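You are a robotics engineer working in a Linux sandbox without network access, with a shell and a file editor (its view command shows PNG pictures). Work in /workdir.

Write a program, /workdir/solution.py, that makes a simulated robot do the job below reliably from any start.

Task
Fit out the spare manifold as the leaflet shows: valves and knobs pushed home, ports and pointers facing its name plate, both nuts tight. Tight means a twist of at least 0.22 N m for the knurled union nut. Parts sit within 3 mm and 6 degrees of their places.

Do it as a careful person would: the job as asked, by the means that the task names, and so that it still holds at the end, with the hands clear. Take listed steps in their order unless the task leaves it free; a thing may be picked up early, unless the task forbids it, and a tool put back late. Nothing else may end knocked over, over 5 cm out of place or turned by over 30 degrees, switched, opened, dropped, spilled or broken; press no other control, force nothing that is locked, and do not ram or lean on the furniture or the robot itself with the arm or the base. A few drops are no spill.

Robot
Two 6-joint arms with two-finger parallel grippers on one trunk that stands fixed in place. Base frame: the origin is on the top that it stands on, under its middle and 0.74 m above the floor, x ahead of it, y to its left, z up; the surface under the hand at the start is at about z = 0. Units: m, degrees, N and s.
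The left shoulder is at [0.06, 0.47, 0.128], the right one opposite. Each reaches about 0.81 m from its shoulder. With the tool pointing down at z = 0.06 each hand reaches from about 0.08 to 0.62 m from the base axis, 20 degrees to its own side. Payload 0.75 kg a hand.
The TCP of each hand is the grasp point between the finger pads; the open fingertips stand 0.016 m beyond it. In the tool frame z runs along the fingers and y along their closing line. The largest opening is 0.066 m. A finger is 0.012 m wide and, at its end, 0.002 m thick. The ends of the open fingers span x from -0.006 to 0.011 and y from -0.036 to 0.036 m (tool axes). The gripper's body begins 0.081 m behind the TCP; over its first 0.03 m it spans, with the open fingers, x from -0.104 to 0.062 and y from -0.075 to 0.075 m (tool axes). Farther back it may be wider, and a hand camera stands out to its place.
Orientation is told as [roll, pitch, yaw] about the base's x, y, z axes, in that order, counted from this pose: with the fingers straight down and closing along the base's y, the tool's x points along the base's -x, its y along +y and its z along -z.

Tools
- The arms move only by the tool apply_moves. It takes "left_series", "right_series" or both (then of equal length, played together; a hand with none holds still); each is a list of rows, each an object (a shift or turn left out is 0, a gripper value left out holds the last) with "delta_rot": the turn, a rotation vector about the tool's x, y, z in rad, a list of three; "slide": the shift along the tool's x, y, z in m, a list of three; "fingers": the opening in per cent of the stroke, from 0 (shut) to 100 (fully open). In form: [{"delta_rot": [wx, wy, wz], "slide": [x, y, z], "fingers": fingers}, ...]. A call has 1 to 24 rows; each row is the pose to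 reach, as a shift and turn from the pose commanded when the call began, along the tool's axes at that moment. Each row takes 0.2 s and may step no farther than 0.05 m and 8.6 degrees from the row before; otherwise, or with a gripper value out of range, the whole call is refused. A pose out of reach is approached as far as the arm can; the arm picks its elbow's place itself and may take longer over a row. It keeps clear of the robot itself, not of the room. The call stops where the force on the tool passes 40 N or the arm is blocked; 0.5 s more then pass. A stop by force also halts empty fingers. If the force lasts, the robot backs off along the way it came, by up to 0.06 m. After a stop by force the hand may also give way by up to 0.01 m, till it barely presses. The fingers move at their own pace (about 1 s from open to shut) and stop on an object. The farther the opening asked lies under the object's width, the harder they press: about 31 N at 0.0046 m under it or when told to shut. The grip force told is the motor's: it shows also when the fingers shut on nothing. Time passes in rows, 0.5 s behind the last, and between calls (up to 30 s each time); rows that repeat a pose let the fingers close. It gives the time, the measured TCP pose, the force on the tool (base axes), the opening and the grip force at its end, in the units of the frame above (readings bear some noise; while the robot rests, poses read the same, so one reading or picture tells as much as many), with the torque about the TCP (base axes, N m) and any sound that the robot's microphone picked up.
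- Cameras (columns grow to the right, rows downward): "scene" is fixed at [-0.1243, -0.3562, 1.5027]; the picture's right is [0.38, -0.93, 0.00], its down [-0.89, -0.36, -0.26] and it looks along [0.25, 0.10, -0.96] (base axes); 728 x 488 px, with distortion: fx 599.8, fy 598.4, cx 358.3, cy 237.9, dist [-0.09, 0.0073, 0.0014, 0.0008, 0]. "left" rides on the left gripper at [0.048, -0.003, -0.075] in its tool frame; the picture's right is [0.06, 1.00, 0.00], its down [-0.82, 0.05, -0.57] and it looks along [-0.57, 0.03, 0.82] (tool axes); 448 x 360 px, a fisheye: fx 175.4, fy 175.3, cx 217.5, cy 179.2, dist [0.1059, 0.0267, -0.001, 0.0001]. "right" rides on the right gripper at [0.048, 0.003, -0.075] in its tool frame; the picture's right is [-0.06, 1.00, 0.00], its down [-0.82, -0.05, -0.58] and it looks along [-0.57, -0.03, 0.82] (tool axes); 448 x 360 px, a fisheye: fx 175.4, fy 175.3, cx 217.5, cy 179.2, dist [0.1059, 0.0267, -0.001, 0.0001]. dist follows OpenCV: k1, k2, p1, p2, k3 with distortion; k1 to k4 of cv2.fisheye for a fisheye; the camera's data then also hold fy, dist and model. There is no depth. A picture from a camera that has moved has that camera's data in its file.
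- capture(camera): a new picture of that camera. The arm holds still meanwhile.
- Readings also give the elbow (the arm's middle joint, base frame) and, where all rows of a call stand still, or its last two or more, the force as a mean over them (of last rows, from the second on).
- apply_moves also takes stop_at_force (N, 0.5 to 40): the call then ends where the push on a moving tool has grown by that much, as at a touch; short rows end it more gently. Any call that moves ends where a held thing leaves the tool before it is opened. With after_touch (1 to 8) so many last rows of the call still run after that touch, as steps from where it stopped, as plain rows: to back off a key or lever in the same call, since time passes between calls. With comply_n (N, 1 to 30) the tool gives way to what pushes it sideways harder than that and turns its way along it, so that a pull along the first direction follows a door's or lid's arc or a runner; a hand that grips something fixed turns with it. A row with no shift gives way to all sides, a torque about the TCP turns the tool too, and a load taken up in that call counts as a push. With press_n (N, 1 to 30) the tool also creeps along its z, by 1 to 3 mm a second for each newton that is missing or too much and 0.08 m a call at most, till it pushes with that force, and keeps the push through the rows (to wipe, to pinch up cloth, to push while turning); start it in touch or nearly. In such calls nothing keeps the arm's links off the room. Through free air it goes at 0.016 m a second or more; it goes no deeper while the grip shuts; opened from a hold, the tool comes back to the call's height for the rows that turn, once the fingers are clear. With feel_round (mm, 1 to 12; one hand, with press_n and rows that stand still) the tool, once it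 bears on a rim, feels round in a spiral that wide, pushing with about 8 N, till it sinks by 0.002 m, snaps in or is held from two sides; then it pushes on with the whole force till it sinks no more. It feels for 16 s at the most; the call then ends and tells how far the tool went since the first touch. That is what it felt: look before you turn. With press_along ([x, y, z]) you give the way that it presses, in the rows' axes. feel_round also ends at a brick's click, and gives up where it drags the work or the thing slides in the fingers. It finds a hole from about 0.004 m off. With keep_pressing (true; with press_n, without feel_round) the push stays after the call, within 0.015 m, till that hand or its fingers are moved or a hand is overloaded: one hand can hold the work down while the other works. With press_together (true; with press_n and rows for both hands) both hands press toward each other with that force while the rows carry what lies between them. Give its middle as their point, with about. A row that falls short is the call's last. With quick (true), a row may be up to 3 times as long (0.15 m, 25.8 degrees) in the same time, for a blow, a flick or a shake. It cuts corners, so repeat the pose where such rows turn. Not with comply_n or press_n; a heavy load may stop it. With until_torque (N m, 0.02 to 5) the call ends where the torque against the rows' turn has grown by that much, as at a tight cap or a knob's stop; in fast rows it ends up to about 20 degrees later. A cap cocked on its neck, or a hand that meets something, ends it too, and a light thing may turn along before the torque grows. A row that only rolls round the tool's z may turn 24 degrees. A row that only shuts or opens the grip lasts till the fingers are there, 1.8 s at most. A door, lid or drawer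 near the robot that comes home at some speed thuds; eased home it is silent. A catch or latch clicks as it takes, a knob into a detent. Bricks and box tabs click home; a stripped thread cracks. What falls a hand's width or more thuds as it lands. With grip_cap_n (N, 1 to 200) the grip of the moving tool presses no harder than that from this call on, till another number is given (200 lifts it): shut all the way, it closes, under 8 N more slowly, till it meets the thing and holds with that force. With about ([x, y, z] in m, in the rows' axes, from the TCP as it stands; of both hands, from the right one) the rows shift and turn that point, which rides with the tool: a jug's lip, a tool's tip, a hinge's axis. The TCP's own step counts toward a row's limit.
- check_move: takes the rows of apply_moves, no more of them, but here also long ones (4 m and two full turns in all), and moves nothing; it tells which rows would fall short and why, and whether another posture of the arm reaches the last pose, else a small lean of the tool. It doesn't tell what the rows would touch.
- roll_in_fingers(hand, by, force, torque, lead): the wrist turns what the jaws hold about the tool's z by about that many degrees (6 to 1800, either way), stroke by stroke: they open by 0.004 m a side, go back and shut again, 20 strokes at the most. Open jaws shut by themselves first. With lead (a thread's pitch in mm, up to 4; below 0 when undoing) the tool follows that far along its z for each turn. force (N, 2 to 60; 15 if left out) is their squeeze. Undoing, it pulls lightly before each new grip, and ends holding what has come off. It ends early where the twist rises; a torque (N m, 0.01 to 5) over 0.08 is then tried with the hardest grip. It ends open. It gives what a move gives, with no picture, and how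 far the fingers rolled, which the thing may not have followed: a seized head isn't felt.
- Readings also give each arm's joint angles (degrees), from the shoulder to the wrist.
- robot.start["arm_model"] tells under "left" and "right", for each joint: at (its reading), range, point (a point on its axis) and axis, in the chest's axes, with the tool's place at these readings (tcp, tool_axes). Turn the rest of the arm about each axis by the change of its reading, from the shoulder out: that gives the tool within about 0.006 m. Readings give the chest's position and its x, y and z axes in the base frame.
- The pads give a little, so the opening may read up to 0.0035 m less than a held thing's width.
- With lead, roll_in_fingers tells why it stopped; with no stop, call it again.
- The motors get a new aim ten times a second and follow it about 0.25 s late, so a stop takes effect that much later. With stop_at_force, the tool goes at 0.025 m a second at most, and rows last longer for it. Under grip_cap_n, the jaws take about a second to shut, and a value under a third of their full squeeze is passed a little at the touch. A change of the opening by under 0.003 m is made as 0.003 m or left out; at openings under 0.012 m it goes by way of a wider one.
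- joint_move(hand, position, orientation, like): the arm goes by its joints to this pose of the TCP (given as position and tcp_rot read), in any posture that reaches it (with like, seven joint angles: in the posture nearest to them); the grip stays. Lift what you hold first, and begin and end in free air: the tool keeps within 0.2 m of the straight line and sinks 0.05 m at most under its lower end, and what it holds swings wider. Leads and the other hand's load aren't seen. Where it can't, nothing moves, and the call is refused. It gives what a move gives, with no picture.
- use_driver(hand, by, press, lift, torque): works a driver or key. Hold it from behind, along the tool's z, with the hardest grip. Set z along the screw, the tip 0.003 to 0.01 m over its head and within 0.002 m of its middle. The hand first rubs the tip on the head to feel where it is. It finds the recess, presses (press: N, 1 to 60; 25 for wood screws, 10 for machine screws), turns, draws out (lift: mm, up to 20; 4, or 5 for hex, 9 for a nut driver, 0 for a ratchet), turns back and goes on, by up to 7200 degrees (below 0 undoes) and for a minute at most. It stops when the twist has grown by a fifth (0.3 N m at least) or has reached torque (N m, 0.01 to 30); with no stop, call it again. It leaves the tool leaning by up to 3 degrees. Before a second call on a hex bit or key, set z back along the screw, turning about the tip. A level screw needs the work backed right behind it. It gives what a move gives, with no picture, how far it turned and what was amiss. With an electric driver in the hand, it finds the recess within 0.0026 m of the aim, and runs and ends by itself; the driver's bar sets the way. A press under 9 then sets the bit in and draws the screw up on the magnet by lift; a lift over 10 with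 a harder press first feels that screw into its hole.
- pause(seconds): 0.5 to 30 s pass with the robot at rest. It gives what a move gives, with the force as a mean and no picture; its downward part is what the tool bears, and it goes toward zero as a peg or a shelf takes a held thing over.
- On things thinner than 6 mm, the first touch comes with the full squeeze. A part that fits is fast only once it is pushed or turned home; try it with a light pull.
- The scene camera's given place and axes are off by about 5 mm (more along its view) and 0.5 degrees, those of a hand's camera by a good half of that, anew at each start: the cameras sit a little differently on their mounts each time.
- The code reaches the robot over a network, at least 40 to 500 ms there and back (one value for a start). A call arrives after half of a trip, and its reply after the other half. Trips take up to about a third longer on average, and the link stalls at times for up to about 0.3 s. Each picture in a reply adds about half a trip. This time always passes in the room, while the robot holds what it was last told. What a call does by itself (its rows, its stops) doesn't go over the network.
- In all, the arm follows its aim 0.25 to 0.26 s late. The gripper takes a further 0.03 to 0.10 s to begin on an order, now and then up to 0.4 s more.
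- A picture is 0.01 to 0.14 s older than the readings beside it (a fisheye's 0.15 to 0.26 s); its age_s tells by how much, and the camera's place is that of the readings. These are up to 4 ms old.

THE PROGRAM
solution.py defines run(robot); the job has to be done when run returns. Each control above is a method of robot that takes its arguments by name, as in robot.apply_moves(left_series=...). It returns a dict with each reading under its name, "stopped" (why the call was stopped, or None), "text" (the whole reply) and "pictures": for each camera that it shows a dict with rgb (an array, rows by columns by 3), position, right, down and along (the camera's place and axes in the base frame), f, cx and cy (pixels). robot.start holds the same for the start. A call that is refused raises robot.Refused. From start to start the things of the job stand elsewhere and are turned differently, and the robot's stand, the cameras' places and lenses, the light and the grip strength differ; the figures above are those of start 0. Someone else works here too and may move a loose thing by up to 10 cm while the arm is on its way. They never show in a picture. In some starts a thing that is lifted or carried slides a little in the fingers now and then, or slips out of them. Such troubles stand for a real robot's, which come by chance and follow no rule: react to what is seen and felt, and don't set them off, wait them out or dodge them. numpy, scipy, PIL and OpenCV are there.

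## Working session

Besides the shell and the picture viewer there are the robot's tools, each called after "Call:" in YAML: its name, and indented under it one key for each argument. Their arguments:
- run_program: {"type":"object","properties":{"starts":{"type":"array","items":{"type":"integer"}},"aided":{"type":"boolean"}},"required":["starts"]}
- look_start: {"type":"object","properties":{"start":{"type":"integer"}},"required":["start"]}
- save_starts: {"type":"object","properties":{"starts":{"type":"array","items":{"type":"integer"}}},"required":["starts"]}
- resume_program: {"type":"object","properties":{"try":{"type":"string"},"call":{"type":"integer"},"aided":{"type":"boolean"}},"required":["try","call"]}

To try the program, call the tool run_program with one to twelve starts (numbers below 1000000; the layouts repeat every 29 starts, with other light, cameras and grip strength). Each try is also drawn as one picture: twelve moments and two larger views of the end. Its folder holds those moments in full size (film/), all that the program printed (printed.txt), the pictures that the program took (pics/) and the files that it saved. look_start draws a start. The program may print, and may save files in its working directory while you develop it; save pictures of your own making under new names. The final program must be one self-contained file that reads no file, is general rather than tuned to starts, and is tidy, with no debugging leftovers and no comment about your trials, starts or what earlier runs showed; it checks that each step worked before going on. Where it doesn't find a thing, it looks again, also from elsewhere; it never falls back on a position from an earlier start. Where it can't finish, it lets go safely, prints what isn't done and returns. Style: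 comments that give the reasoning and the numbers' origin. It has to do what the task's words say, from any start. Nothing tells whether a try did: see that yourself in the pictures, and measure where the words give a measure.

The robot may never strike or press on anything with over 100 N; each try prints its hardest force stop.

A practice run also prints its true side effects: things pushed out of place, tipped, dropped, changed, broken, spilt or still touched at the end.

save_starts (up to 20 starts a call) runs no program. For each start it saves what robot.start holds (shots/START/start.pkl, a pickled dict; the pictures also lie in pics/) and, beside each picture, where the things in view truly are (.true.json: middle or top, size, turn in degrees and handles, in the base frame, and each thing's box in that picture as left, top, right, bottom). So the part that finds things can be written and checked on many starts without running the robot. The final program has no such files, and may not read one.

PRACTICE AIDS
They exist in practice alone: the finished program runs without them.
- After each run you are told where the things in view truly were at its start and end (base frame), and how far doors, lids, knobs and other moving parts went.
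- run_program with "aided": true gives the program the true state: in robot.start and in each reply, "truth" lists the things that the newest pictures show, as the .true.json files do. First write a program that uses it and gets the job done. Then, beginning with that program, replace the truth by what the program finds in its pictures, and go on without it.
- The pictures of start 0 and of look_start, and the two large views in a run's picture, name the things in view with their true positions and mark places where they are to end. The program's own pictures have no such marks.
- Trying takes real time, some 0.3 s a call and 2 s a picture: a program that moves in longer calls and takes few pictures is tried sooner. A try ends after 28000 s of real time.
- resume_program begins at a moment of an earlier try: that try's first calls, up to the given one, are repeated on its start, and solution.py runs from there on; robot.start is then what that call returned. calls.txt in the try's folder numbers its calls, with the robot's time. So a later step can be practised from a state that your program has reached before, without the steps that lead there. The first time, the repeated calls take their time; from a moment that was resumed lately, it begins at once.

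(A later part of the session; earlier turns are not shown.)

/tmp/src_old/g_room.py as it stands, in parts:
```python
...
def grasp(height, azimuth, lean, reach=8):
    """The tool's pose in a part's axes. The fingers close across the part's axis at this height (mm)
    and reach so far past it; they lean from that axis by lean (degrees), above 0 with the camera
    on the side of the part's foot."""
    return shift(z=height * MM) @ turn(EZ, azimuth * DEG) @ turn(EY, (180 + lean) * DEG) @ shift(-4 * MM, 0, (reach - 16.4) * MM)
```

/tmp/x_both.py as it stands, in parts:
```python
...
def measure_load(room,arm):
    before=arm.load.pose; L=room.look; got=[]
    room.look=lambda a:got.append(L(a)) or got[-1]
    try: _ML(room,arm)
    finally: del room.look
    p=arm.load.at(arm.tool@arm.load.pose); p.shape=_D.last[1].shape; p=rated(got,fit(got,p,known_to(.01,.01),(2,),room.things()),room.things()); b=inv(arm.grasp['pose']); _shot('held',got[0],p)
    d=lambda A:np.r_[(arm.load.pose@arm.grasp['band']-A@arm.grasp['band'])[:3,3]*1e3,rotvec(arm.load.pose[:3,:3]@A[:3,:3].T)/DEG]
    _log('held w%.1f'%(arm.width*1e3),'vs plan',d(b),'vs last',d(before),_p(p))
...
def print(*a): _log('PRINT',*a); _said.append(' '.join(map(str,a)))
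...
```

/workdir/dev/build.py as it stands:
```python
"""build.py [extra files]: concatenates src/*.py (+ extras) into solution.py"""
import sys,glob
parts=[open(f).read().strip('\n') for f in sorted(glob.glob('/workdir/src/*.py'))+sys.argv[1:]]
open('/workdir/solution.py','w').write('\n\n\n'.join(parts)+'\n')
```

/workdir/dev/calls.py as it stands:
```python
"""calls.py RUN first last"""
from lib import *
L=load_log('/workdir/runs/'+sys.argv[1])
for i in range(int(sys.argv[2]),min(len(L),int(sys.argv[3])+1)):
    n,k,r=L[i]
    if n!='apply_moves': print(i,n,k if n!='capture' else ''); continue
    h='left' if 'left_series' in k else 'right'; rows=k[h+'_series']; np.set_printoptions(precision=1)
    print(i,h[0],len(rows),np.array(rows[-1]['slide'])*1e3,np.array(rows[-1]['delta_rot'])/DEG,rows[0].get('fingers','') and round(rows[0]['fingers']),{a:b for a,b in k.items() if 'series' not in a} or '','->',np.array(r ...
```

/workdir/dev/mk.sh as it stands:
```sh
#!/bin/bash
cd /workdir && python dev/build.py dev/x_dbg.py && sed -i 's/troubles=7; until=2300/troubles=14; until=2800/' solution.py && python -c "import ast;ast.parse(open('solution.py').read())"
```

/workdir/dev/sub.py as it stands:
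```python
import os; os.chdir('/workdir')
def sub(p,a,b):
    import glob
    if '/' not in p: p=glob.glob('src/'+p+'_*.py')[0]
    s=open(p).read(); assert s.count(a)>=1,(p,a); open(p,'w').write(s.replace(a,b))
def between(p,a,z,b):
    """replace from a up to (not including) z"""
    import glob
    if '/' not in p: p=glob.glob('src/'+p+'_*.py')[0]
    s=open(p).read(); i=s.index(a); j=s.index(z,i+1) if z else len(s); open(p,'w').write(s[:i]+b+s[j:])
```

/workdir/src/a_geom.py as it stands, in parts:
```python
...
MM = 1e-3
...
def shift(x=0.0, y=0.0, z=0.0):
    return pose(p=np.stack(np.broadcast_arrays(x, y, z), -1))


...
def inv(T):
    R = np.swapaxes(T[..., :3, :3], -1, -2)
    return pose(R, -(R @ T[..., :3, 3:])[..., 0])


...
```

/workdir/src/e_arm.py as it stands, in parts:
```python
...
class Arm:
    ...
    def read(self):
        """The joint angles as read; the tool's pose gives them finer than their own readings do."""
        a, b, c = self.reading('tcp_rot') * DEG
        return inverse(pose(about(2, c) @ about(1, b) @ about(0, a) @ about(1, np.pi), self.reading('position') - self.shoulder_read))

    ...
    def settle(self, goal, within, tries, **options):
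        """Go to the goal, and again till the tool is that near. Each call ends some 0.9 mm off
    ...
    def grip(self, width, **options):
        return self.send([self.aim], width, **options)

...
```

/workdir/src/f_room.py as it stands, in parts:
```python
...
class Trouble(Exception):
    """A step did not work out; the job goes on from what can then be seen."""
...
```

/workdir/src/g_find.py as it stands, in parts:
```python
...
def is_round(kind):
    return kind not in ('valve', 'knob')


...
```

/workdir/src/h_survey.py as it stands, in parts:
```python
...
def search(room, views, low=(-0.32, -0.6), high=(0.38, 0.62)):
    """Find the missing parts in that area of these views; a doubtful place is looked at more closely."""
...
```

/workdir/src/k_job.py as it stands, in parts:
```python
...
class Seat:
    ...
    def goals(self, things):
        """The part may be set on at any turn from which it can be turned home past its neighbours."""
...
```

View /tmp/a.png

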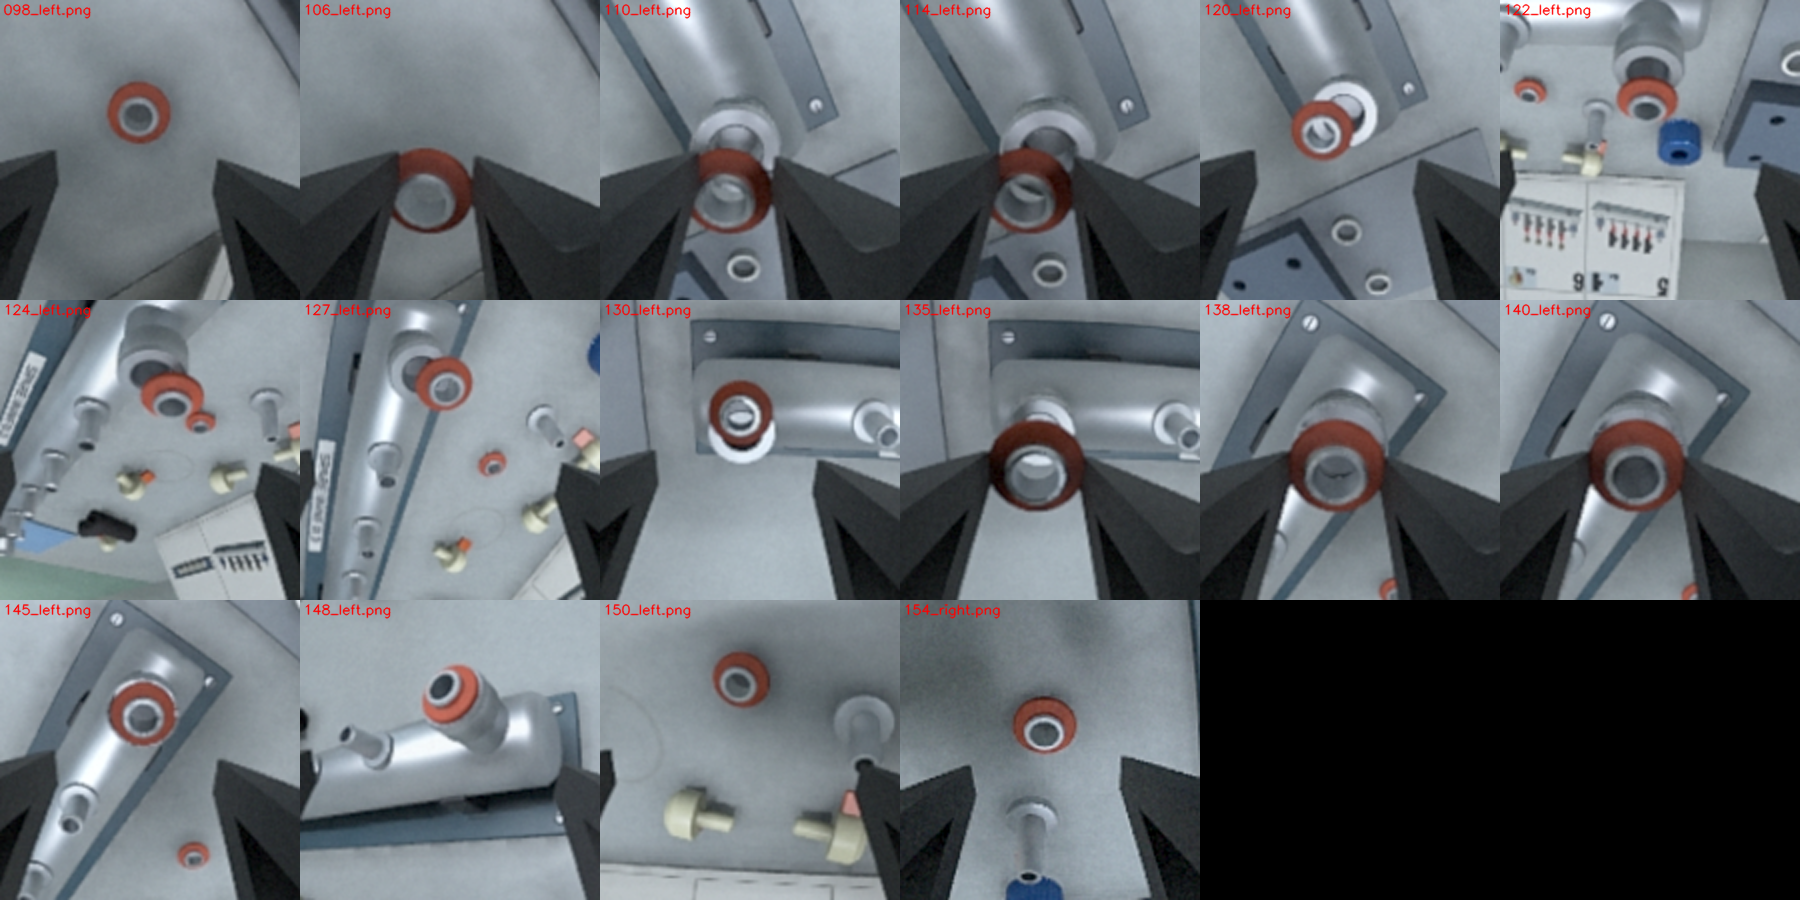

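```bash
cd /workdir; cat > /tmp/z2.py <<'E'
import re,glob,numpy as np
rows=[]
for f in sorted(glob.glob('/workdir/runs/02[4-9]_*/dbg.txt')+glob.glob('/workdir/runs/030_*/dbg.txt')):
    first=False
    for l in open(f):
        m=re.search(r'last look (\w+)\[.*?err\[(.*?)\]',l)
        if m: first=True; ez=float(m[2].split()[2])
        m=re.search(r'held w([\d.]+) vs plan \[(.*?)\] vs last \[.*?\] (\w+)\[.*?\] tilt(\d+).*? s([\d.]+).*?(?:err\[(.*?)\] tt(\d+)|$)',l)
        if m and first:
            first=False; rows.append((f.split('/')[3],l.split()[0],m[3],float(m[1]),float(m[5]),int(m[4]),m[7],m[6],ez))
for k in ('ring','nipple','plug','nut','valve','knob'):
    R=[r for r in rows if r[2]==k]; w=np.array([r[3] for r in R]); s=np.array([r[4] for r in R])
    print(k,len(R),'w',np.percentile(w,[0,5,50,95,100]).round(1),'s',np.percentile(s,[0,2,5,10,50,100]).round(2))
for r in rows:
    if r[4]<.9 or r[2]=='ring' and (r[6] and 4<int(r[6])<176 or r[3]<22): print(r)
E
python /tmp/z2.py
```

```text
ring 98 w [24.1 24.2 24.4 24.6 24.7] s [1.13 1.23 1.3  1.33 1.47 1.96]
nipple 64 w [12.2 12.2 12.4 12.6 12.6] s [0.27 0.35 0.36 0.42 0.84 1.48]
plug 50 w [12.2 12.2 12.4 12.6 12.6] s [1.1  1.15 1.18 1.21 1.35 1.68]
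nut 99 w [38.3 38.4 38.7 38.9 39. ] s [1.08 1.13 1.14 1.22 1.32 1.86]
valve 173 w [23.1 23.7 24.4 26.9 29.2] s [0.96 1.11 1.17 1.23 1.5  1.7 ]
knob 228 w [ 8.4  8.5 27.4 27.6 27.9] s [1.12 1.53 1.56 1.66 1.92 2.64]
('024_start63', '112', 'nipple', 12.5, 0.66, 1, '0', '0.6 0.7 0.7', 0.1)
('024_start65', '181', 'nipple', 12.2, 0.86, 32, '0', ' 4.   5.2 -1.5', 0.4)
('024_start65', '228', 'nipple', 12.4, 0.81, 11, '11', ' 0.6 -0.5 -0.2', -0.1)
('025_start39', '123', 'nipple', 12.3, 0.36, 1, '0', '1.6 0.6 1.8', -0.6)
('025_start40', '262', 'nipple', 12.4, 0.39, 1, '0', ' 1.5 -1.1  0.5', 0.2)
('025_start41', '80', 'ring', 24.4, 1.6, 9, '8', '-0.3  0.3  1.2', -0.5)
('025_start41', '124', 'nipple', 12.4, 0.81, 1, '0', '-1.1  0.2  0.2', -0.4)
('025_start42', '124', 'nipple', 12.4, 0.89, 1, '0', ' 1.2  0.8 -0.8', 1.5)
('025_start43', '111', 'nipple', 12.5, 0.84, 1, '0', '-0.1 -0.2 -1.6', -2.1)
('026_start50', '110', 'nipple', 12.5, 0.48, 1, '0', '-0.3 -0.7  0.6', 0.4)
('026_start57', '137', 'nipple', 12.6, 0.64, 1, '0', '-0.3 -0.7  0.7', 0.5)
('027_start109', '93', 'ring', 24.3, 1.71, 4, '7', '-0.6 -0.2 -0.2', -0.3)
('027_start109', '118', 'nipple', 12.5, 0.42, 1, '0', ' 1.1 -0.5 -0.1', 0.4)
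('027_start111', '143', 'nipple', 12.6, 0.61, 1, '0', '-0.1 -1.1 -1.1', -0.6)
('027_start112', '119', 'nipple', 12.4, 0.85, 1, '0', ' 0.9  0.5 -1.5', 0.1)
('027_start112', '232', 'nipple', 12.6, 0.69, 1, '0', '-0.1 -0.2  0. ', 0.5)
('027_start112', '256', 'nipple', 12.6, 0.68, 2, '1', '-0.3 -0.2 -0.1', 0.0)
('027_start112', '279', 'nipple', 12.6, 0.49, 1, '0', ' 0.8  1.3 -0.5', -0.4)
('027_start112', '302', 'nipple', 12.4, 0.61, 1, '0', '-0.1 -0.4 -0.2', 0.3)
('027_start112', '325', 'nipple', 12.4, 0.77, 42, '1', '-8.4  5.1 -5.8', 0.4)
('027_start112', '350', 'nipple', 12.4, 0.27, 2, '0', '1.5 0.9 1.7', 2.0)
('027_start112', '372', 'nipple', 12.4, 0.42, 1, '0', '0.7 0.8 0.6', 1.4)
('027_start112', '395', 'nipple', 12.4, 0.36, 1, '1', '-0.   1.3 -2.2', -1.3)
('027_start112', '423', 'nipple', 12.4, 0.46, 1, '0', '-0.7 -0.7 -0.4', 0.2)
('027_start112', '445', 'nipple', 12.4, 0.8, 1, '1', '-0.2  0.1 -0.9', -1.2)
('027_start112', '470', 'nipple', 12.4, 0.49, 1, '0', '-1.2 -1.3  0.1', 0.8)
('028_start110', '121', 'nipple', 12.4, 0.61, 0, '0', '-0.8 -0.2 -0.3', 0.2)
('028_start112', '87', 'nipple', 12.4, 0.51, 1, '0', ' 1.5  0.6 -0.5', 0.1)
('028_start112', '111', 'nipple', 12.6, 0.57, 0, '0', ' 0.8  0.4 -1.5', -1.3)
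('028_start112', '199', 'nipple', 12.6, 0.66, 0, '0', '-0.1  1.5 -1.3', -0.9)
('028_start113', '415', 'nipple', 12.4, 0.81, 1, '1', '-0.2  0.5 -2.7', -2.6)
('029_start117', '163', 'nipple', 12.2, 0.42, 1, '0', '-2.3 -0.7 -0.7', -0.8)
('029_start121', '170', 'nipple', 12.4, 0.85, 1, '0', ' 1.7  1.2 -2.1', -0.2)
('029_start123', '124', 'nipple', 12.3, 0.59, 1, '0', '-1.5  0.1 -0.4', -0.3)
('029_start124', '118', 'nipple', 12.2, 0.85, 1, '0', '-1.1  1.2 -3.7', -1.1)
('029_start141', '130', 'nipple', 12.5, 0.53, 2, '0', ' 1.1  0.7 -0.1', -0.3)
('030_start127', '138', 'nipple', 12.2, 0.6, 1, '1', ' 1.  -0.9  0.5', 0.3)
('030_start128', '90', 'ring', 24.4, 1.56, 9, '8', '-1.  -0.3  1. ', -0.2)
('030_start137', '189', 'nipple', 12.4, 0.8, 1, '0', ' 0.7  0.2 -1. ', 0.2)
('030_start144', '135', 'nipple', 12.4, 0.34, 1, '0', '0.3 1.3 1.5', 1.6)
```

```bash
cd /workdir; cat > /tmp/z3.py <<'E'
import re,glob,numpy as np,collections
W=collections.defaultdict(list)
for f in sorted(glob.glob('/workdir/runs/02[2-9]_*/dbg.txt')+glob.glob('/workdir/runs/030_*/dbg.txt')):
    key=None
    for l in open(f):
        m=re.search(r'take \w+ (\w+)\[.*band \[(.*?)\]',l)
        if m: key=(m[1],round(float(m[2].split()[2])))
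        m=re.search(r'held w([\d.]+)',l) or re.search(r'sunk .* w([\d.]+)',l)
        if m and key: W[key].append((float(m[1]),f.split('/')[3],l.split()[0]))
for k in sorted(W):
    w=sorted(W[k]); print(k,len(w),[x[0] for x in w[:5]],w[len(w)//2][0],[x[0] for x in w[-3:]],w[0][1:])
E
python /tmp/z3.py; grep -h "did not close" runs/0[23]*/dbg.txt | cut -c1-120 | head
```

```text
('knob', -12) 123 [8.1, 8.1, 8.4, 8.4, 8.4] 8.5 [8.6, 8.6, 8.6] ('024_start96', '691')
('knob', 7) 1086 [24.8, 24.8, 24.8, 27.1, 27.1] 27.4 [27.9, 27.9, 27.9] ('022_start37', '580')
('nipple', 25) 298 [12.2, 12.2, 12.2, 12.2, 12.2] 12.4 [12.6, 12.6, 12.6] ('022_start44', '114')
('nut', 15) 443 [38.1, 38.1, 38.1, 38.3, 38.3] 38.6 [39.1, 39.1, 39.1] ('027_start111', '198')
('nut', 17) 5 [38.5, 39.2, 39.2, 39.2, 39.2] 39.2 [39.2, 39.2, 39.2] ('024_start62', '249')
('plug', 25) 228 [12.2, 12.2, 12.2, 12.2, 12.2] 12.4 [12.6, 12.6, 12.6] ('022_start44', '165')
('ring', 0) 453 [24.1, 24.1, 24.1, 24.1, 24.1] 24.4 [24.7, 24.7, 24.7] ('024_start61', '114')
('valve', 7) 72 [24.1, 24.1, 24.1, 24.1, 24.1] 29.0 [29.2, 29.3, 29.3] ('026_start47', '481')
('valve', 14) 817 [19.6, 19.8, 23.1, 23.1, 23.3] 28.1 [29.3, 29.3, 29.3] ('030_start128', '363')
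('valve', 58) 62 [26.1, 26.1, 26.1, 26.2, 26.2] 26.8 [26.9, 26.9, 26.9] ('023_start36', '237')
('valve', 70) 8 [24.3, 24.3, 27.6, 27.7, 29.1] 29.1 [29.1, 29.3, 29.3] ('022_start51', '426')
86 184s PRINT right centring ring: the fingers did not close on the ring as planned
67 138s PRINT left centring ring: the fingers did not close on the ring as planned
130 258s PRINT right centring ring: the fingers did not close on the ring as planned
85 179s PRINT left centring ring: the fingers did not close on the ring as planned
```

```bash
cd /workdir; grep -B5 "did not close" runs/0[23]*/dbg.txt | cut -c1-230; cat > /tmp/z4.py <<'E'
import re,glob,numpy as np
R=[]
for f in sorted(glob.glob('/workdir/runs/02[2-9]_*/dbg.txt')+glob.glob('/workdir/runs/030_*/dbg.txt')):
    L=open(f).read().split('\n')
    for i,l in enumerate(L):
        m=re.search(r'last look ring\[.*?err\[(.*?)\]',l)
        if m:
            c=[x for x in L[i+1:i+4] if 'closed in' in x]; n=[x for x in L[i+1:i+6] if 'held' in x or 'PRINT' in x]
            t=[x for x in L[i-4:i] if ' take ' in x]
            if c and n and t:
                ci=np.array(re.search(r'\[(.*?)\]',c[0])[1].split(),float); e=np.array(m[1].split(),float)
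                h=re.search(r'vs plan \[(.*?)\]',n[0])
                R.append((e[2]-ci[2],ci[1],re.search(r'lean (\d+)',t[0])[1],h[1] if h else 'FAIL',f.split('/')[3]))
R.sort(key=lambda r:-r[0])
for r in R[:14]: print('%.1f %.1f'%r[:2],*r[2:])
print([('%.1f %.1f'%r[:2],*r[2:]) for r in R[14:] if r[3]=='FAIL'],len(R))
E
python /tmp/z4.py
```

```text
runs/022_start38/dbg.txt-76 161s == bring right centring ring
runs/022_start38/dbg.txt-78 164s  recognise ring[143.1  43.6   6.5] tilt1 hd0 s1.53(e0.78) err[0.1 0.6 0.5] tt0 ty-76
runs/022_start38/dbg.txt-78 164s  take right ring[143.1  43.6   6.5] tilt1 hd0 s1.18(e0.72) err[0.1 0.6 0.5] tt0 ty-76 band [0. 0. 0.] lean 15 cost 0.8 toolz [ 0.1  0.2 -1. ]
runs/022_start38/dbg.txt-81 175s   last look ring[143.3  42.3   6.8] tilt1 hd0 s1.71(e0.83) err[ 0.3 -0.7  0.8] tt0 ty-76
runs/022_start38/dbg.txt-83 178s   closed in [-0.2 -0.5 -0.1  0.1 -0.2  0.1] q [53.2 49.  54.   1.2 60.7 -7.1]
runs/022_start38/dbg.txt:86 184s PRINT right centring ring: the fingers did not close on the ring as planned
--
runs/027_start111/dbg.txt-55 87s == bring left centring ring
runs/027_start111/dbg.txt-58 118s  recognise ring[-134.5  248.6    5.8] tilt0 hd0 s1.26(e0.74) err[-0.5  1.6 -0.2] tt0 ty42
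runs/027_start111/dbg.txt-58 118s  take left ring[-134.5  248.6    5.8] tilt0 hd0 s1.23(e0.75) err[-0.5  1.6 -0.2] tt0 ty42 band [0. 0. 0.] lean 0 cost 0.4 toolz [-0.  0. -1.]
runs/027_start111/dbg.txt-62 130s   last look ring[-134.6  247.2    6.9] tilt0 hd-0 s1.74(e0.85) err[-0.6  0.2  0.9] tt0 ty42
runs/027_start111/dbg.txt-64 133s   closed in [ 0.5 -0.1  0.6  0.1  0.2 -0.2] q [-71.7  -2.1 137.3   0.4  45.  -11.9]
runs/027_start111/dbg.txt:67 138s PRINT left centring ring: the fingers did not close on the ring as planned
--
runs/029_start117/dbg.txt-115 230s == bring right centring ring
runs/029_start117/dbg.txt-119 236s  recognise ring[-216.   161.7    9.2] tilt0 hd0 s1.57(e0.83) err[-0.  -1.3  3.2] tt0 ty67
runs/029_start117/dbg.txt-119 236s  take right ring[-216.   161.7    9.2] tilt0 hd0 s1.13(e0.73) err[-0.  -1.3  3.2] tt0 ty67 band [0. 0. 0.] lean 15 cost 1.1 toolz [-0.2  0.2 -1. ]
runs/029_start117/dbg.txt-124 249s   last look ring[-215.9  162.3    8.6] tilt0 hd0 s1.84(e0.87) err[ 0.1 -0.7  2.6] tt0 ty67
runs/029_start117/dbg.txt-127 253s   closed in [ 0.1  0.5 -0.6  0.   0.1 -0.2] q [ 86.2  53.2  45.9  12.3  71.3 127.5]
runs/029_start117/dbg.txt:130 258s PRINT right centring ring: the fingers did not close on the ring as planned
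--
runs/029_start121/dbg.txt-74 149s == bring left centring ring
runs/029_start121/dbg.txt-77 164s  recognise ring[ 66.1 382.6   6.4] tilt0 hd-0 s1.57(e0.80) err[ 0.1 -0.4  0.4] tt0 ty149
runs/029_start121/dbg.txt-77 164s  take left ring[ 66.1 382.6   6.4] tilt0 hd-0 s1.38(e0.81) err[ 0.1 -0.4  0.4] tt0 ty149 band [0. 0. 0.] lean 0 cost 0.3 toolz [-0. -0. -1.]
runs/029_start121/dbg.txt-79 170s   last look ring[ 66.2 382.9   7. ] tilt0 hd0 s1.80(e0.87) err[ 0.2 -0.1  1. ] tt0 ty149
runs/029_start121/dbg.txt-82 174s   closed in [ 0.6 -0.2  0.1 -0.2  0.1  0.3] q [-35.6  12.3 117.    0.3  50.9 -80.7]
runs/029_start121/dbg.txt:85 179s PRINT left centring ring: the fingers did not close on the ring as planned
3.2 0.5 15 FAIL 029_start117
2.8 0.4 0 -0.5  0.  -1.   0.3 -0.6  0.2 030_start127
2.7 1.2 0 -0.7  0.2  0.2 -0.  -1.2 -0.2 024_start59
2.7 0.2 15  1.8  0.2 -0.1 -0.  -1.1 -0.  027_start105
2.6 -0.0 0  0.1  0.2  0.1  0.7  0.1 -0.1 025_start40
2.6 -0.4 45 -0.4  0.   0.5  0.2  9.3 -0.3 022_start51
2.1 0.3 0 2.6 0.2 2.2 0.3 0.5 0.2 022_start44
2.1 0.9 0 -0.3  0.2 -0.2  0.9  0.4  0.1 025_start42
2.1 -0.5 0  0.3  0.2 -1.6 -0.6  1.4  0.1 030_start126
2.0 -0.1 15  0.7  0.   3.   0.4 -1.9  0.1 026_start49
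1.9 0.5 0 -0.7  0.3 -0.7  1.   1.  -0.3 027_start114
1.8 -0.1 0 -0.4  0.1 -1.4  0.3 -1.4 -0.2 024_start61
1.7 0.6 45  0.3 -0.   2.6  0.5  1.9 -0.4 026_start50
1.5 -1.2 0 -0.5  0.2 -1.6  0.3  0.7  0.  025_start39
[('0.9 -0.5', '15', 'FAIL', '022_start38'), ('0.9 -0.2', '0', 'FAIL', '029_start121'), ('0.3 -0.1', '0', 'FAIL', '027_start111')] 117
```

```bash
cd /workdir; grep -H -B2 "slipped out" runs/0[23]*/dbg.txt | cut -c1-200 | head -40; cd dev; for a in "029_start121 82 86" "027_start111 64 68"; do python calls.py $a | cut -c1-200; done
```

```text
runs/024_start62/dbg.txt-250 460s PRINT right union nut: the right arm was stopped on its way
runs/024_start62/dbg.txt-250 460s == put aside
runs/024_start62/dbg.txt:250 460s PRINT right union nut: a nut slipped out of the fingers
--
runs/025_start39/dbg.txt-172 317s   closed in [ 0.8 -0.2  0.5  0.1  0.1  0. ] q [-55.2   5.5 124.9  -3.5  51.4  52.4]
runs/025_start39/dbg.txt-174 321s   STOPPED stopped in row 5 (left hand): the held thing left the tool; the commanded pose is now the measured one
runs/025_start39/dbg.txt:174 321s PRINT left union nut: a nut slipped out of the fingers
--
runs/028_start113/dbg.txt-219 405s PRINT right centring ring: the right arm was stopped on its way
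runs/028_start113/dbg.txt-219 405s == put aside
runs/028_start113/dbg.txt:219 405s PRINT right centring ring: a ring slipped out of the fingers
--
runs/029_start123/dbg.txt-266 545s   closed in [-0.5  0.6 -0.8  0.2  0.   0.1] q [ -20.3   42.9   65.7   -6.3   57.  -152.2]
runs/029_start123/dbg.txt-268 548s   STOPPED stopped in row 6 (left hand): the held thing left the tool; the commanded pose is now the measured one
runs/029_start123/dbg.txt:268 548s PRINT right union nut: a nut slipped out of the fingers
82 l 1 [-1.  -5.5 -4. ] [0.5 0.1 0.1]   -> [348.3 264.8  19.2] F [-8.2  6.   0.4] Tz -0.02 w 0.042   
83 l 1 [0. 0. 0.] [0. 0. 0.] 0.0  -> [349.9 264.4  19. ] F [-6.4  5.7  0.7] Tz 0.05 w 0.0   
84 l 1 [0. 0. 0.] [0. 0. 0.] 64  -> [349.9 264.   19.1] F [-5.1  2.7  1. ] Tz -0.05 w 0.0422   
85 l 6 [ -0.1  -3.1 -67.1] [ 2.  -0.2  0.1]   -> [347.7 264.4  76.3] F [ 2.1 -1.2 -5.4] Tz -0.02 w 0.0422   
86 l 9 [228.1 -15.4 -53. ] [20.  -1.5 59.1] 100  -> [215.7  81.8 117.7] F [ 0.7 -0.8 -4.9] Tz 0.04 w 0.066   
64 l 4 [ 0.9  0.1 32.3] [0. 0. 0.]   -> [144.2 218.3  19.6] F [-0.1 -1.1  5.6] Tz 0.02 w 0.042   
65 l 1 [0. 0. 0.] [0. 0. 0.] 0.0  -> [144.  218.6  18.3] F [-0.4 -0.4  4.4] Tz -0.02 w 0.0   
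66 l 1 [0. 0. 0.] [0. 0. 0.] 64  -> [144.1 218.3  18.3] F [-1.4  4.3 -1.5] Tz -0.04 w 0.0423   
67 l 6 [ -6.6  -2.7 -65. ] [ 0.5 -1.9  0.2]   -> [143.1 217.9  73.4] F [ 1.2 -1.3 -8.9] Tz -0.04 w 0.0423   
68 l 7 [-81.  186.6 -93.3] [  5.5 -16.4 -45.2] 100  -> [341.1 236.9 175.6] F [-7.5  5.8 -4.4] Tz 0.0 w 0.0661   
```

```bash
cd /workdir/dev; export OMP_NUM_THREADS=1; cat >> /tmp/e.py <<'E'
sub('j','''def take(room, arm, part, grasp, views):
''','''def holds_well(arm, kind, grasp):
    """The pads give by up to 3.5 mm, so a round part that reads narrower has tipped between them.
    A valve's rubber flattens by a third, and a knob may be held by its bevel."""
    give = 3.5 * MM if is_round(kind) else 0.4 * grasp['width']
    return -give < arm.width - grasp['width'] < 4 * MM


def take(room, arm, part, grasp, views):
''')
sub('j','''    if not -7 * MM < arm.width - grasp['width'] < 4 * MM:            # the pads give by up to 3.5 mm
''','''    if not holds_well(arm, part.kind, grasp):
''')
sub('j','''    if arm.width < arm.grasp['width'] / 2:
        room.fallen''','''    if not holds_well(arm, arm.load.kind, arm.grasp):
        arm.grip(0)                            # empty fingers may still be on their way
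    if arm.width < 2 * MM:
        room.fallen''')
sub('j','''            arm.settle(shift(z=goals.entry + 5 * MM) @ goal @ inv(part.pose), 1.2 * MM, 3, rest=1)
            measure_load(room, arm)
''','''            arm.settle(shift(z=goals.entry + 5 * MM) @ goal @ inv(part.pose), 1.2 * MM, 3, rest=1)
            measure_load(room, arm)
            if not holds_well(arm, part.kind, arm.grasp):
                raise Trouble(f'the {part.kind} has tipped between the fingers')
''')
E
cp -r ../src ../old/src_v1; python -c "import sys; sys.path.insert(0,'.'); exec(open('/tmp/e.py').read())"; diff -r ../old/src_v1 ../src
```

```text
diff -r ../old/src_v1/g_find.py ../src/g_find.py
194a195,201
> def floors(part, things):
>     """The heights of the bench, board or block under points all over the part."""
>     heights = np.arange(0, 0.032, 0.5 * MM)
>     solid = gaps(part.skin[::4, None] * (1, 1, 0) + heights[:, None] * EZ, [t for t in things if t.kind not in SHAPES]) < 0
>     return np.where(solid[:, -1], 0, (solid * heights).max(1))
> 
> 
205,207c212
<     heights = np.arange(0, 0.032, 0.5 * MM)
<     solid = gaps(rested.skin[::4, None] * (1, 1, 0) + heights[:, None] * EZ, [t for t in things if t.kind not in SHAPES]) < 0
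<     rested.pose[2, 3] += np.median(np.where(solid[:, -1], 0, (solid * heights).max(1)))
---
>     rested.pose[2, 3] += np.median(floors(rested, things))
208a214,221
> 
> 
> def bedded(part, eye, things):
>     """The part's pose, moved along the sight from that eye till it neither floats nor is sunk into what it lies on.
>     A sight tells the distance to some 5 mm; more than 8 mm is no error, as with a knob's stem in a hole."""
>     sunk, floats = floors(part, things).min() - part.skin[:, 2].min(), gaps(part.skin, things).min()
>     rise, sight = sunk * (0 < sunk < 8 * MM) - floats * (0 < floats < 8 * MM), eye - part.middle
>     return shift(*sight * rise / sight[2]) @ part.pose
diff -r ../old/src_v1/j_hand.py ../src/j_hand.py
27c27
<     """Look at a loose part closely, and take over how it really lies."""
---
>     """Look at a loose part closely, from two sides if it shows poorly or has given trouble, and take over how it really lies."""
33c33
<     if sureness(seen) < 1 and not unlike:
---
>     if (sureness(seen) < 1 or part.troubles) and not unlike:
37c37
<     part.pose = seen.pose
---
>     part.pose = bedded(seen, view.eye, others)
64a65,71
> def holds_well(arm, kind, grasp):
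>     """The pads give by up to 3.5 mm, so a round part that reads narrower has tipped between them.
>     A valve's rubber flattens by a third, and a knob may be held by its bevel."""
>     give = 3.5 * MM if is_round(kind) else 0.4 * grasp['width']
>     return -give < arm.width - grasp['width'] < 4 * MM
> 
> 
81c88
<     if not -7 * MM < arm.width - grasp['width'] < 4 * MM:            # the pads give by up to 3.5 mm
---
>     if not holds_well(arm, part.kind, grasp):
92c99,101
<     if arm.width < arm.grasp['width'] / 2:
---
>     if not holds_well(arm, arm.load.kind, arm.grasp):
>         arm.grip(0)                            # empty fingers may still be on their way
>     if arm.width < 2 * MM:
181a191,192
>             if not holds_well(arm, part.kind, arm.grasp):
>                 raise Trouble(f'the {part.kind} has tipped between the fingers')
diff -r ../old/src_v1/k_job.py ../src/k_job.py
101a102
>     part.troubles += 1                         # till it has worked
107a109
>     part.troubles -= 1
121d122
<     part.troubles += 1
124d124
<     part.troubles -= 1
```

```bash
cd /workdir/dev; export OMP_NUM_THREADS=1; cat > /tmp/e.py <<'E'
from sub import *
sub('j','''    """The pads give by up to 3.5 mm, so a round part that reads narrower has tipped between them.
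    A valve's rubber flattens by a third, and a knob may be held by its bevel."""
    give = 3.5 * MM if is_round(kind) else 0.4 * grasp['width']
    return -give < arm.width - grasp['width'] < 4 * MM
''','''    """The pads give by up to 3.5 mm, so a part that reads narrower has tipped between them.
    As much again is allowed for a valve's rubber and a knob's bevel."""
    return -(3.5 if is_round(kind) else 7) * MM < arm.width - grasp['width'] < 4 * MM
''')
sub('k','''    part.pose = seen.pose
    raise Trouble(f'the {seat.name} does not sit right')
''','''    part.pose, part.troubles = seen.pose, part.troubles + 1
    raise Trouble(f'the {seat.name} does not sit right')
''')
E
python -c "import sys; sys.path.insert(0,'.'); exec(open('/tmp/e.py').read())"; cd ..; dev/mk.sh; cat dev/tr.sh
```

```text
#!/bin/bash
for r in /workdir/runs/$1_*; do echo ${r##*/}; grep -E "PRINT|STOPPED|put aside|search again|Error" $r/dbg.txt | grep -v "sank and\|torque grew\|fitted out" | cut -c1-170; done
```

Call:
run_program:
  starts: [160,163,164,165,166,167,168]
  aided: true

```text
start 160: the program ran to its end; ended at 1928 s after 1110 calls; force stops 0; side effects: none; picture: runs/035_start160/film.png
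truly, at the start (base frame, m): centring ring middle [0.165, -0.094, 0.006], turned 167.0 degrees; hose nipple middle [0.497, 0.25, 0.01], turned -95.0 degrees; centring ring middle [0.379, 0.009, 0.006], turned 165.0 degrees; blanking plug middle [0.105, 0.234, 0.02], turned -88.0 degrees; manifold y valve middle [0.358, -0.088, 0.016], turned -3.0 degrees; cream stem knob middle [0.16, 0.086, 0.012], turned -52.0 degrees; manifold y valve middle [0.426, -0.143, 0.015], turned 138.0 degrees; cream stem knob middle [0.552, 0.229, 0.012], turned 99.0 degrees; manifold y valve middle [0.043, -0.329, 0.015], turned -100.0 degrees; cream stem knob middle [0.584, 0.291, 0.012], turned 87.0 degrees; manifold y valve middle [0.415, -0.463, 0.015], turned 32.0 degrees; cream stem knob middle [0.23, 0.091, 0.018], turned 115.0 degrees; knurled union nut middle [0.453, 0.172, 0.013], turned -92.0 degrees; knurled union nut middle [0.258, 0.202, 0.017], turned -53.0 degrees; leaflet middle [0.609, -0.039, 0.133], turned -93.0 degrees; fittings board middle [0.335, 0.27, 0.015], turned -90.0 degrees
truly, at the end (base frame, m): hose nipple middle [0.279, 0.142, 0.114], turned -166.0 degrees; blanking plug middle [0.28, -0.181, 0.114], turned 175.0 degrees; manifold y valve middle [0.261, 0.076, 0.105], turned -89.0 degrees; cream stem knob middle [0.18, 0.057, 0.012], turned -59.0 degrees; manifold y valve middle [0.261, 0.012, 0.105], turned -90.0 degrees; cream stem knob middle [0.273, -0.053, 0.143], turned -92.0 degrees; manifold y valve middle [0.261, -0.052, 0.105], turned -90.0 degrees; cream stem knob middle [0.274, 0.012, 0.143], turned -90.0 degrees; manifold y valve middle [0.143, 0.078, 0.015], turned 162.0 degrees; cream stem knob middle [0.274, 0.076, 0.143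], turned -88.0 degrees; knurled union nut middle [0.28, 0.142, 0.092], turned -137.0 degrees; knurled union nut middle [0.28, -0.182, 0.092], turned -24.0 degrees; black thumb nut middle [0.285, 0.506, 0.124], turned -90.0 degrees; red clamp bar middle [0.285, 0.55, 0.109], turned -90.0 degrees; black thumb nut middle [0.285, 0.594, 0.124], turned -90.0 degrees; clear trap hood middle [0.285, 0.55, 0.068], turned -90.0 degrees
3 troubles; Not done: valve 4, knob 4; t 1928 cpu 186 s, 300 MB

start 163: the program ran to its end; ended at 1296 s after 806 calls; force stops 0; side effects: none; picture: runs/035_start163/film.png
truly, at the start (base frame, m): centring ring middle [0.387, 0.035, 0.006], turned 176.0 degrees; hose nipple middle [0.348, 0.344, 0.023], turned 79.0 degrees; centring ring middle [0.09, 0.307, 0.006], turned -94.0 degrees; blanking plug middle [0.465, -0.014, 0.02], turned 29.0 degrees; manifold y valve middle [0.152, -0.325, 0.018], turned -137.0 degrees; cream stem knob middle [0.447, 0.07, 0.012], turned -96.0 degrees; manifold y valve middle [0.458, -0.443, 0.015], turned -113.0 degrees; cream stem knob middle [0.154, 0.017, 0.012], turned -18.0 degrees; manifold y valve middle [0.378, -0.05, 0.015], turned 144.0 degrees; cream stem knob middle [0.383, 0.094, 0.013], turned -87.0 degrees; manifold y valve middle [0.388, -0.175, 0.015], turned 15.0 degrees; cream stem knob middle [0.545, 0.167, 0.013], turned 3.0 degrees; knurled union nut middle [0.593, 0.27, 0.013], turned 120.0 degrees; knurled union nut middle [0.164, 0.126, 0.013], turned 164.0 degrees; fittings board middle [0.335, 0.27, 0.015], turned -90.0 degrees; leaflet middle [0.603, -0.134, 0.133], turned -90.0 degrees
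truly, at the end (base frame, m): hose nipple middle [0.281, 0.142, 0.114], turned -67.0 degrees; blanking plug middle [0.28, -0.182, 0.114], turned 27.0 degrees; manifold y valve middle [0.261, -0.116, 0.105], turned -90.0 degrees; cream stem knob middle [0.274, 0.076, 0.143], turned -89.0 degrees; manifold y valve middle [0.261, -0.052, 0.105], turned -90.0 degrees; cream stem knob middle [0.274, -0.052, 0.143], turned -90.0 degrees; manifold y valve middle [0.261, 0.012, 0.105], turned -90.0 degrees; cream stem knob middle [0.274, -0.116, 0.143], turned -90.0 degrees; manifold y valve middle [0.261, 0.076, 0.105], turned -90.0 degrees; cream stem knob middle [0.274, 0.012, 0.143], turned -89.0 degrees; knurled union nut middle [0.28, 0.142, 0.092], turned -151.0 degrees; knurled union nut middle [0.28, -0.182, 0.092], turned 137.0 degrees; black thumb nut middle [0.285, 0.506, 0.124], turned -90.0 degrees; red clamp bar middle [0.285, 0.55, 0.109], turned -90.0 degrees; black thumb nut middle [0.285, 0.594, 0.124], turned -90.0 degrees; clear trap hood middle [0.285, 0.55, 0.068], turned -90.0 degrees
0 troubles; The manifold is fitted out.; t 1296 cpu 93 s, 314 MB

start 164: the program ran to its end; ended at 1617 s after 922 calls; force stops 0; side effects: none; picture: runs/035_start164/film.png
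truly, at the start (base frame, m): centring ring middle [0.024, 0.121, 0.006], turned -171.0 degrees; hose nipple middle [0.366, -0.055, 0.02], turned -180.0 degrees; centring ring middle [0.27, 0.209, 0.012], turned -69.0 degrees; blanking plug middle [0.465, 0.044, 0.02], turned -172.0 degrees; manifold y valve middle [0.361, -0.579, 0.015], turned -114.0 degrees; cream stem knob middle [0.204, 0.198, 0.018], turned 166.0 degrees; manifold y valve middle [0.214, -0.333, 0.018], turned 174.0 degrees; cream stem knob middle [0.399, -0.14, 0.012], turned -95.0 degrees; manifold y valve middle [0.099, -0.253, 0.015], turned 45.0 degrees; cream stem knob middle [0.1, 0.018, 0.012], turned -110.0 degrees; manifold y valve middle [0.383, -0.413, 0.021], turned 95.0 degrees; cream stem knob middle [0.462, -0.092, 0.012], turned -174.0 degrees; knurled union nut middle [0.446, 0.337, 0.013], turned -98.0 degrees; knurled union nut middle [0.405, 0.024, 0.013], turned -31.0 degrees; fittings board middle [0.321, 0.173, 0.015], turned -89.0 degrees; new cartridge middle [0.275, 0.3, 0.028], turned -90.0 degrees
truly, at the end (base frame, m): hose nipple middle [0.28, 0.042, 0.114], turned 179.0 degrees; blanking plug middle [0.28, -0.282, 0.114], turned -175.0 degrees; manifold y valve middle [0.261, -0.152, 0.105], turned -90.0 degrees; cream stem knob middle [0.274, -0.025, 0.143], turned -89.0 degrees; manifold y valve middle [0.261, -0.088, 0.105], turned -90.0 degrees; cream stem knob middle [0.274, -0.152, 0.143], turned -90.0 degrees; manifold y valve middle [0.261, -0.024, 0.105], turned -91.0 degrees; cream stem knob middle [0.274, -0.216, 0.143], turned -90.0 degrees; manifold y valve middle [0.261, -0.217, 0.105], turned -88.0 degrees; cream stem knob middle [0.274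, -0.088, 0.143], turned -89.0 degrees; knurled union nut middle [0.28, 0.042, 0.092], turned -127.0 degrees; knurled union nut middle [0.28, -0.282, 0.092], turned -62.0 degrees; black thumb nut middle [0.285, 0.494, 0.124], turned -90.0 degrees; black thumb nut middle [0.285, 0.406, 0.124], turned -90.0 degrees; red clamp bar middle [0.285, 0.45, 0.109], turned -90.0 degrees; clear trap hood middle [0.285, 0.45, 0.068], turned -90.0 degrees
0 troubles; The manifold is fitted out.; t 1617 cpu 125 s, 291 MB

start 165: the program ran to its end; ended at 2226 s after 1500 calls; force stops 7, the hardest at 47 N; side effects: none; picture: runs/035_start165/film.png
truly, at the start (base frame, m): centring ring middle [0.073, 0.139, 0.006], turned 19.0 degrees; hose nipple middle [0.545, 0.102, 0.02], turned 89.0 degrees; centring ring middle [0.23, 0.197, 0.006], turned 134.0 degrees; blanking plug middle [0.196, -0.103, 0.02], turned -39.0 degrees; manifold y valve middle [0.213, -0.193, 0.018], turned 160.0 degrees; cream stem knob middle [0.433, -0.062, 0.012], turned 27.0 degrees; manifold y valve middle [0.04, -0.221, 0.015], turned 136.0 degrees; cream stem knob middle [0.383, 0.274, 0.012], turned 7.0 degrees; manifold y valve middle [0.343, -0.324, 0.017], turned 62.0 degrees; cream stem knob middle [0.352, -0.023, 0.012], turned 66.0 degrees; manifold y valve middle [0.434, -0.196, 0.015], turned -15.0 degrees; cream stem knob middle [0.442, 0.014, 0.013], turned 62.0 degrees; knurled union nut middle [0.086, -0.078, 0.013], turned 75.0 degrees; knurled union nut middle [0.115, 0.061, 0.013], turned -64.0 degrees; black thumb nut middle [0.285, 0.444, 0.124], turned -90.0 degrees; red clamp bar middle [0.285, 0.4, 0.109], turned -90.0 degrees
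truly, at the end (base frame, m): hose nipple middle [0.28, -0.008, 0.114], turned 44.0 degrees; blanking plug middle [0.28, -0.332, 0.114], turned -145.0 degrees; manifold y valve middle [0.261, -0.266, 0.105], turned -90.0 degrees; cream stem knob middle [0.274, -0.138, 0.143], turned -90.0 degrees; manifold y valve middle [0.261, -0.202, 0.105], turned -89.0 degrees; cream stem knob middle [0.274, -0.074, 0.143], turned -89.0 degrees; manifold y valve middle [0.261, -0.074, 0.105], turned -89.0 degrees; cream stem knob middle [0.274, -0.202, 0.143], turned -89.0 degrees; manifold y valve middle [0.261, -0.138, 0.105], turned -90.0 degrees; cream stem knob middle [0.274, -0.266, 0.143], turned -90.0 degrees; knurled union nut middle [0.102, -0.107, 0.013], turned -155.0 degrees; knurled union nut middle [0.28, -0.008, 0.092], turned -92.0 degrees; black thumb nut middle [0.285, 0.444, 0.124], turned -90.0 degrees; red clamp bar middle [0.285, 0.4, 0.109], turned -90.0 degrees; black thumb nut middle [0.285, 0.356, 0.124], turned -90.0 degrees; clear trap hood middle [0.285, 0.4, 0.068], turned -90.0 degrees
8 troubles; Not done: right union nut; t 2226 cpu 382 s, 306 MB

start 166: the program ran to its end; ended at 1528 s after 791 calls; force stops 0; side effects: none; picture: runs/035_start166/film.png
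truly, at the start (base frame, m): centring ring middle [0.165, 0.363, 0.006], turned 3.0 degrees; hose nipple middle [0.049, 0.144, 0.02], turned 42.0 degrees; centring ring middle [0.557, 0.245, 0.006], turned 128.0 degrees; blanking plug middle [0.357, 0.178, 0.02], turned 74.0 degrees; manifold y valve middle [0.41, -0.356, 0.021], turned -105.0 degrees; cream stem knob middle [0.412, 0.173, 0.012], turned 177.0 degrees; manifold y valve middle [0.201, -0.078, 0.016], turned -174.0 degrees; cream stem knob middle [0.368, -0.015, 0.012], turned -126.0 degrees; manifold y valve middle [0.163, -0.288, 0.015], turned 85.0 degrees; cream stem knob middle [0.446, 0.059, 0.012], turned -92.0 degrees; manifold y valve middle [0.378, -0.137, 0.015], turned -152.0 degrees; cream stem knob middle [0.135, 0.186, 0.012], turned -1.0 degrees; knurled union nut middle [0.363, 0.103, 0.013], turned -91.0 degrees; knurled union nut middle [0.147, 0.045, 0.013], turned -88.0 degrees; fittings board middle [0.335, 0.27, 0.015], turned -90.0 degrees; leaflet middle [0.596, -0.014, 0.133], turned -92.0 degrees
truly, at the end (base frame, m): hose nipple middle [0.281, 0.143, 0.114], turned -5.0 degrees; blanking plug middle [0.28, -0.183, 0.114], turned 162.0 degrees; manifold y valve middle [0.261, -0.052, 0.105], turned -91.0 degrees; cream stem knob middle [0.274, 0.012, 0.143], turned -89.0 degrees; manifold y valve middle [0.261, 0.012, 0.105], turned -90.0 degrees; cream stem knob middle [0.274, -0.116, 0.143], turned -90.0 degrees; manifold y valve middle [0.261, -0.116, 0.105], turned -90.0 degrees; cream stem knob middle [0.274, -0.052, 0.143], turned -90.0 degrees; manifold y valve middle [0.261, 0.076, 0.105], turned -90.0 degrees; cream stem knob middle [0.273, 0.076, 0.143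], turned -90.0 degrees; knurled union nut middle [0.28, 0.142, 0.092], turned -105.0 degrees; knurled union nut middle [0.28, -0.182, 0.092], turned -101.0 degrees; black thumb nut middle [0.285, 0.506, 0.124], turned -90.0 degrees; red clamp bar middle [0.285, 0.55, 0.109], turned -90.0 degrees; black thumb nut middle [0.285, 0.594, 0.124], turned -90.0 degrees; clear trap hood middle [0.285, 0.55, 0.068], turned -90.0 degrees
1 troubles; The manifold is fitted out.; t 1528 cpu 84 s, 310 MB

start 167: the program ran to its end; ended at 1234 s after 778 calls; force stops 0; side effects: none; picture: runs/035_start167/film.png
truly, at the start (base frame, m): centring ring middle [0.076, 0.243, 0.006], turned 81.0 degrees; hose nipple middle [0.378, 0.064, 0.02], turned 16.0 degrees; centring ring middle [0.333, -0.004, 0.007], turned -84.0 degrees; blanking plug middle [0.187, -0.06, 0.02], turned 86.0 degrees; manifold y valve middle [0.319, -0.2, 0.045], turned -159.0 degrees; cream stem knob middle [0.154, 0.131, 0.012], turned -147.0 degrees; manifold y valve middle [0.334, -0.568, 0.015], turned -12.0 degrees; cream stem knob middle [0.289, 0.104, 0.012], turned 1.0 degrees; manifold y valve middle [0.396, -0.363, 0.021], turned 167.0 degrees; cream stem knob middle [0.349, 0.328, 0.012], turned 62.0 degrees; manifold y valve middle [0.192, -0.193, 0.015], turned -98.0 degrees; cream stem knob middle [0.36, -0.079, 0.012], turned 151.0 degrees; knurled union nut middle [0.149, 0.055, 0.013], turned 31.0 degrees; knurled union nut middle [0.469, -0.022, 0.013], turned -31.0 degrees; fittings board middle [0.335, 0.17, 0.015], turned -90.0 degrees; new cartridge middle [0.275, 0.3, 0.028], turned -90.0 degrees
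truly, at the end (base frame, m): hose nipple middle [0.28, 0.042, 0.114], turned 60.0 degrees; blanking plug middle [0.28, -0.282, 0.114], turned 115.0 degrees; manifold y valve middle [0.261, -0.024, 0.105], turned -90.0 degrees; cream stem knob middle [0.274, -0.216, 0.143], turned -90.0 degrees; manifold y valve middle [0.261, -0.152, 0.105], turned -89.0 degrees; cream stem knob middle [0.274, -0.152, 0.143], turned -91.0 degrees; manifold y valve middle [0.261, -0.216, 0.105], turned -90.0 degrees; cream stem knob middle [0.274, -0.024, 0.143], turned -90.0 degrees; manifold y valve middle [0.261, -0.088, 0.105], turned -90.0 degrees; cream stem knob middle [0.274, -0.089, 0.143], turned -90.0 degrees; knurled union nut middle [0.28, 0.042, 0.092], turned 17.0 degrees; knurled union nut middle [0.28, -0.282, 0.092], turned -44.0 degrees; black thumb nut middle [0.285, 0.494, 0.124], turned -90.0 degrees; black thumb nut middle [0.285, 0.406, 0.124], turned -90.0 degrees; red clamp bar middle [0.285, 0.45, 0.109], turned -90.0 degrees; clear trap hood middle [0.285, 0.45, 0.068], turned -90.0 degrees
0 troubles; The manifold is fitted out.; t 1234 cpu 109 s, 290 MB

start 168: the program ran to its end; ended at 1825 s after 1220 calls; force stops 0; side effects: none; picture: runs/035_start168/film.png
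truly, at the start (base frame, m): centring ring middle [0.091, 0.165, 0.006], turned -157.0 degrees; hose nipple middle [0.609, 0.183, 0.02], turned -131.0 degrees; centring ring middle [0.123, 0.068, 0.006], turned 53.0 degrees; blanking plug middle [0.478, 0.082, 0.02], turned -28.0 degrees; manifold y valve middle [0.412, -0.253, 0.015], turned -92.0 degrees; cream stem knob middle [0.202, 0.153, 0.02], turned -146.0 degrees; manifold y valve middle [0.255, -0.492, 0.02], turned -13.0 degrees; cream stem knob middle [0.505, 0.226, 0.012], turned -156.0 degrees; manifold y valve middle [0.425, -0.13, 0.015], turned -27.0 degrees; cream stem knob middle [0.415, -0.022, 0.012], turned -177.0 degrees; manifold y valve middle [0.31, -0.354, 0.02], turned 148.0 degrees; cream stem knob middle [0.367, 0.093, 0.012], turned -36.0 degrees; knurled union nut middle [0.147, 0.347, 0.013], turned -174.0 degrees; knurled union nut middle [0.416, 0.051, 0.013], turned 9.0 degrees; fittings board middle [0.333, 0.226, 0.015], turned -90.0 degrees; new cartridge middle [0.275, 0.35, 0.028], turned -90.0 degrees
truly, at the end (base frame, m): centring ring middle [0.28, 0.092, 0.092], turned -103.0 degrees; hose nipple middle [0.095, 0.206, 0.011], turned -174.0 degrees; blanking plug middle [0.28, -0.232, 0.114], turned -136.0 degrees; manifold y valve middle [0.261, -0.038, 0.105], turned -90.0 degrees; cream stem knob middle [0.274, -0.103, 0.143], turned -90.0 degrees; manifold y valve middle [0.261, -0.165, 0.105], turned -92.0 degrees; cream stem knob middle [0.274, -0.166, 0.143], turned -90.0 degrees; manifold y valve middle [0.261, 0.026, 0.105], turned -90.0 degrees; cream stem knob middle [0.274, 0.026, 0.143], turned -90.0 degrees; manifold y valve middle [0.261, -0.102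, 0.105], turned -90.0 degrees; cream stem knob middle [0.274, -0.038, 0.143], turned -90.0 degrees; knurled union nut middle [0.209, 0.095, 0.013], turned -55.0 degrees; knurled union nut middle [0.28, -0.232, 0.092], turned -25.0 degrees; black thumb nut middle [0.285, 0.456, 0.124], turned -90.0 degrees; black thumb nut middle [0.285, 0.544, 0.124], turned -90.0 degrees; red clamp bar middle [0.285, 0.5, 0.109], turned -90.0 degrees
7 troubles; Not done: hose nipple, left union nut; t 1825 cpu 192 s, 310 MB
```

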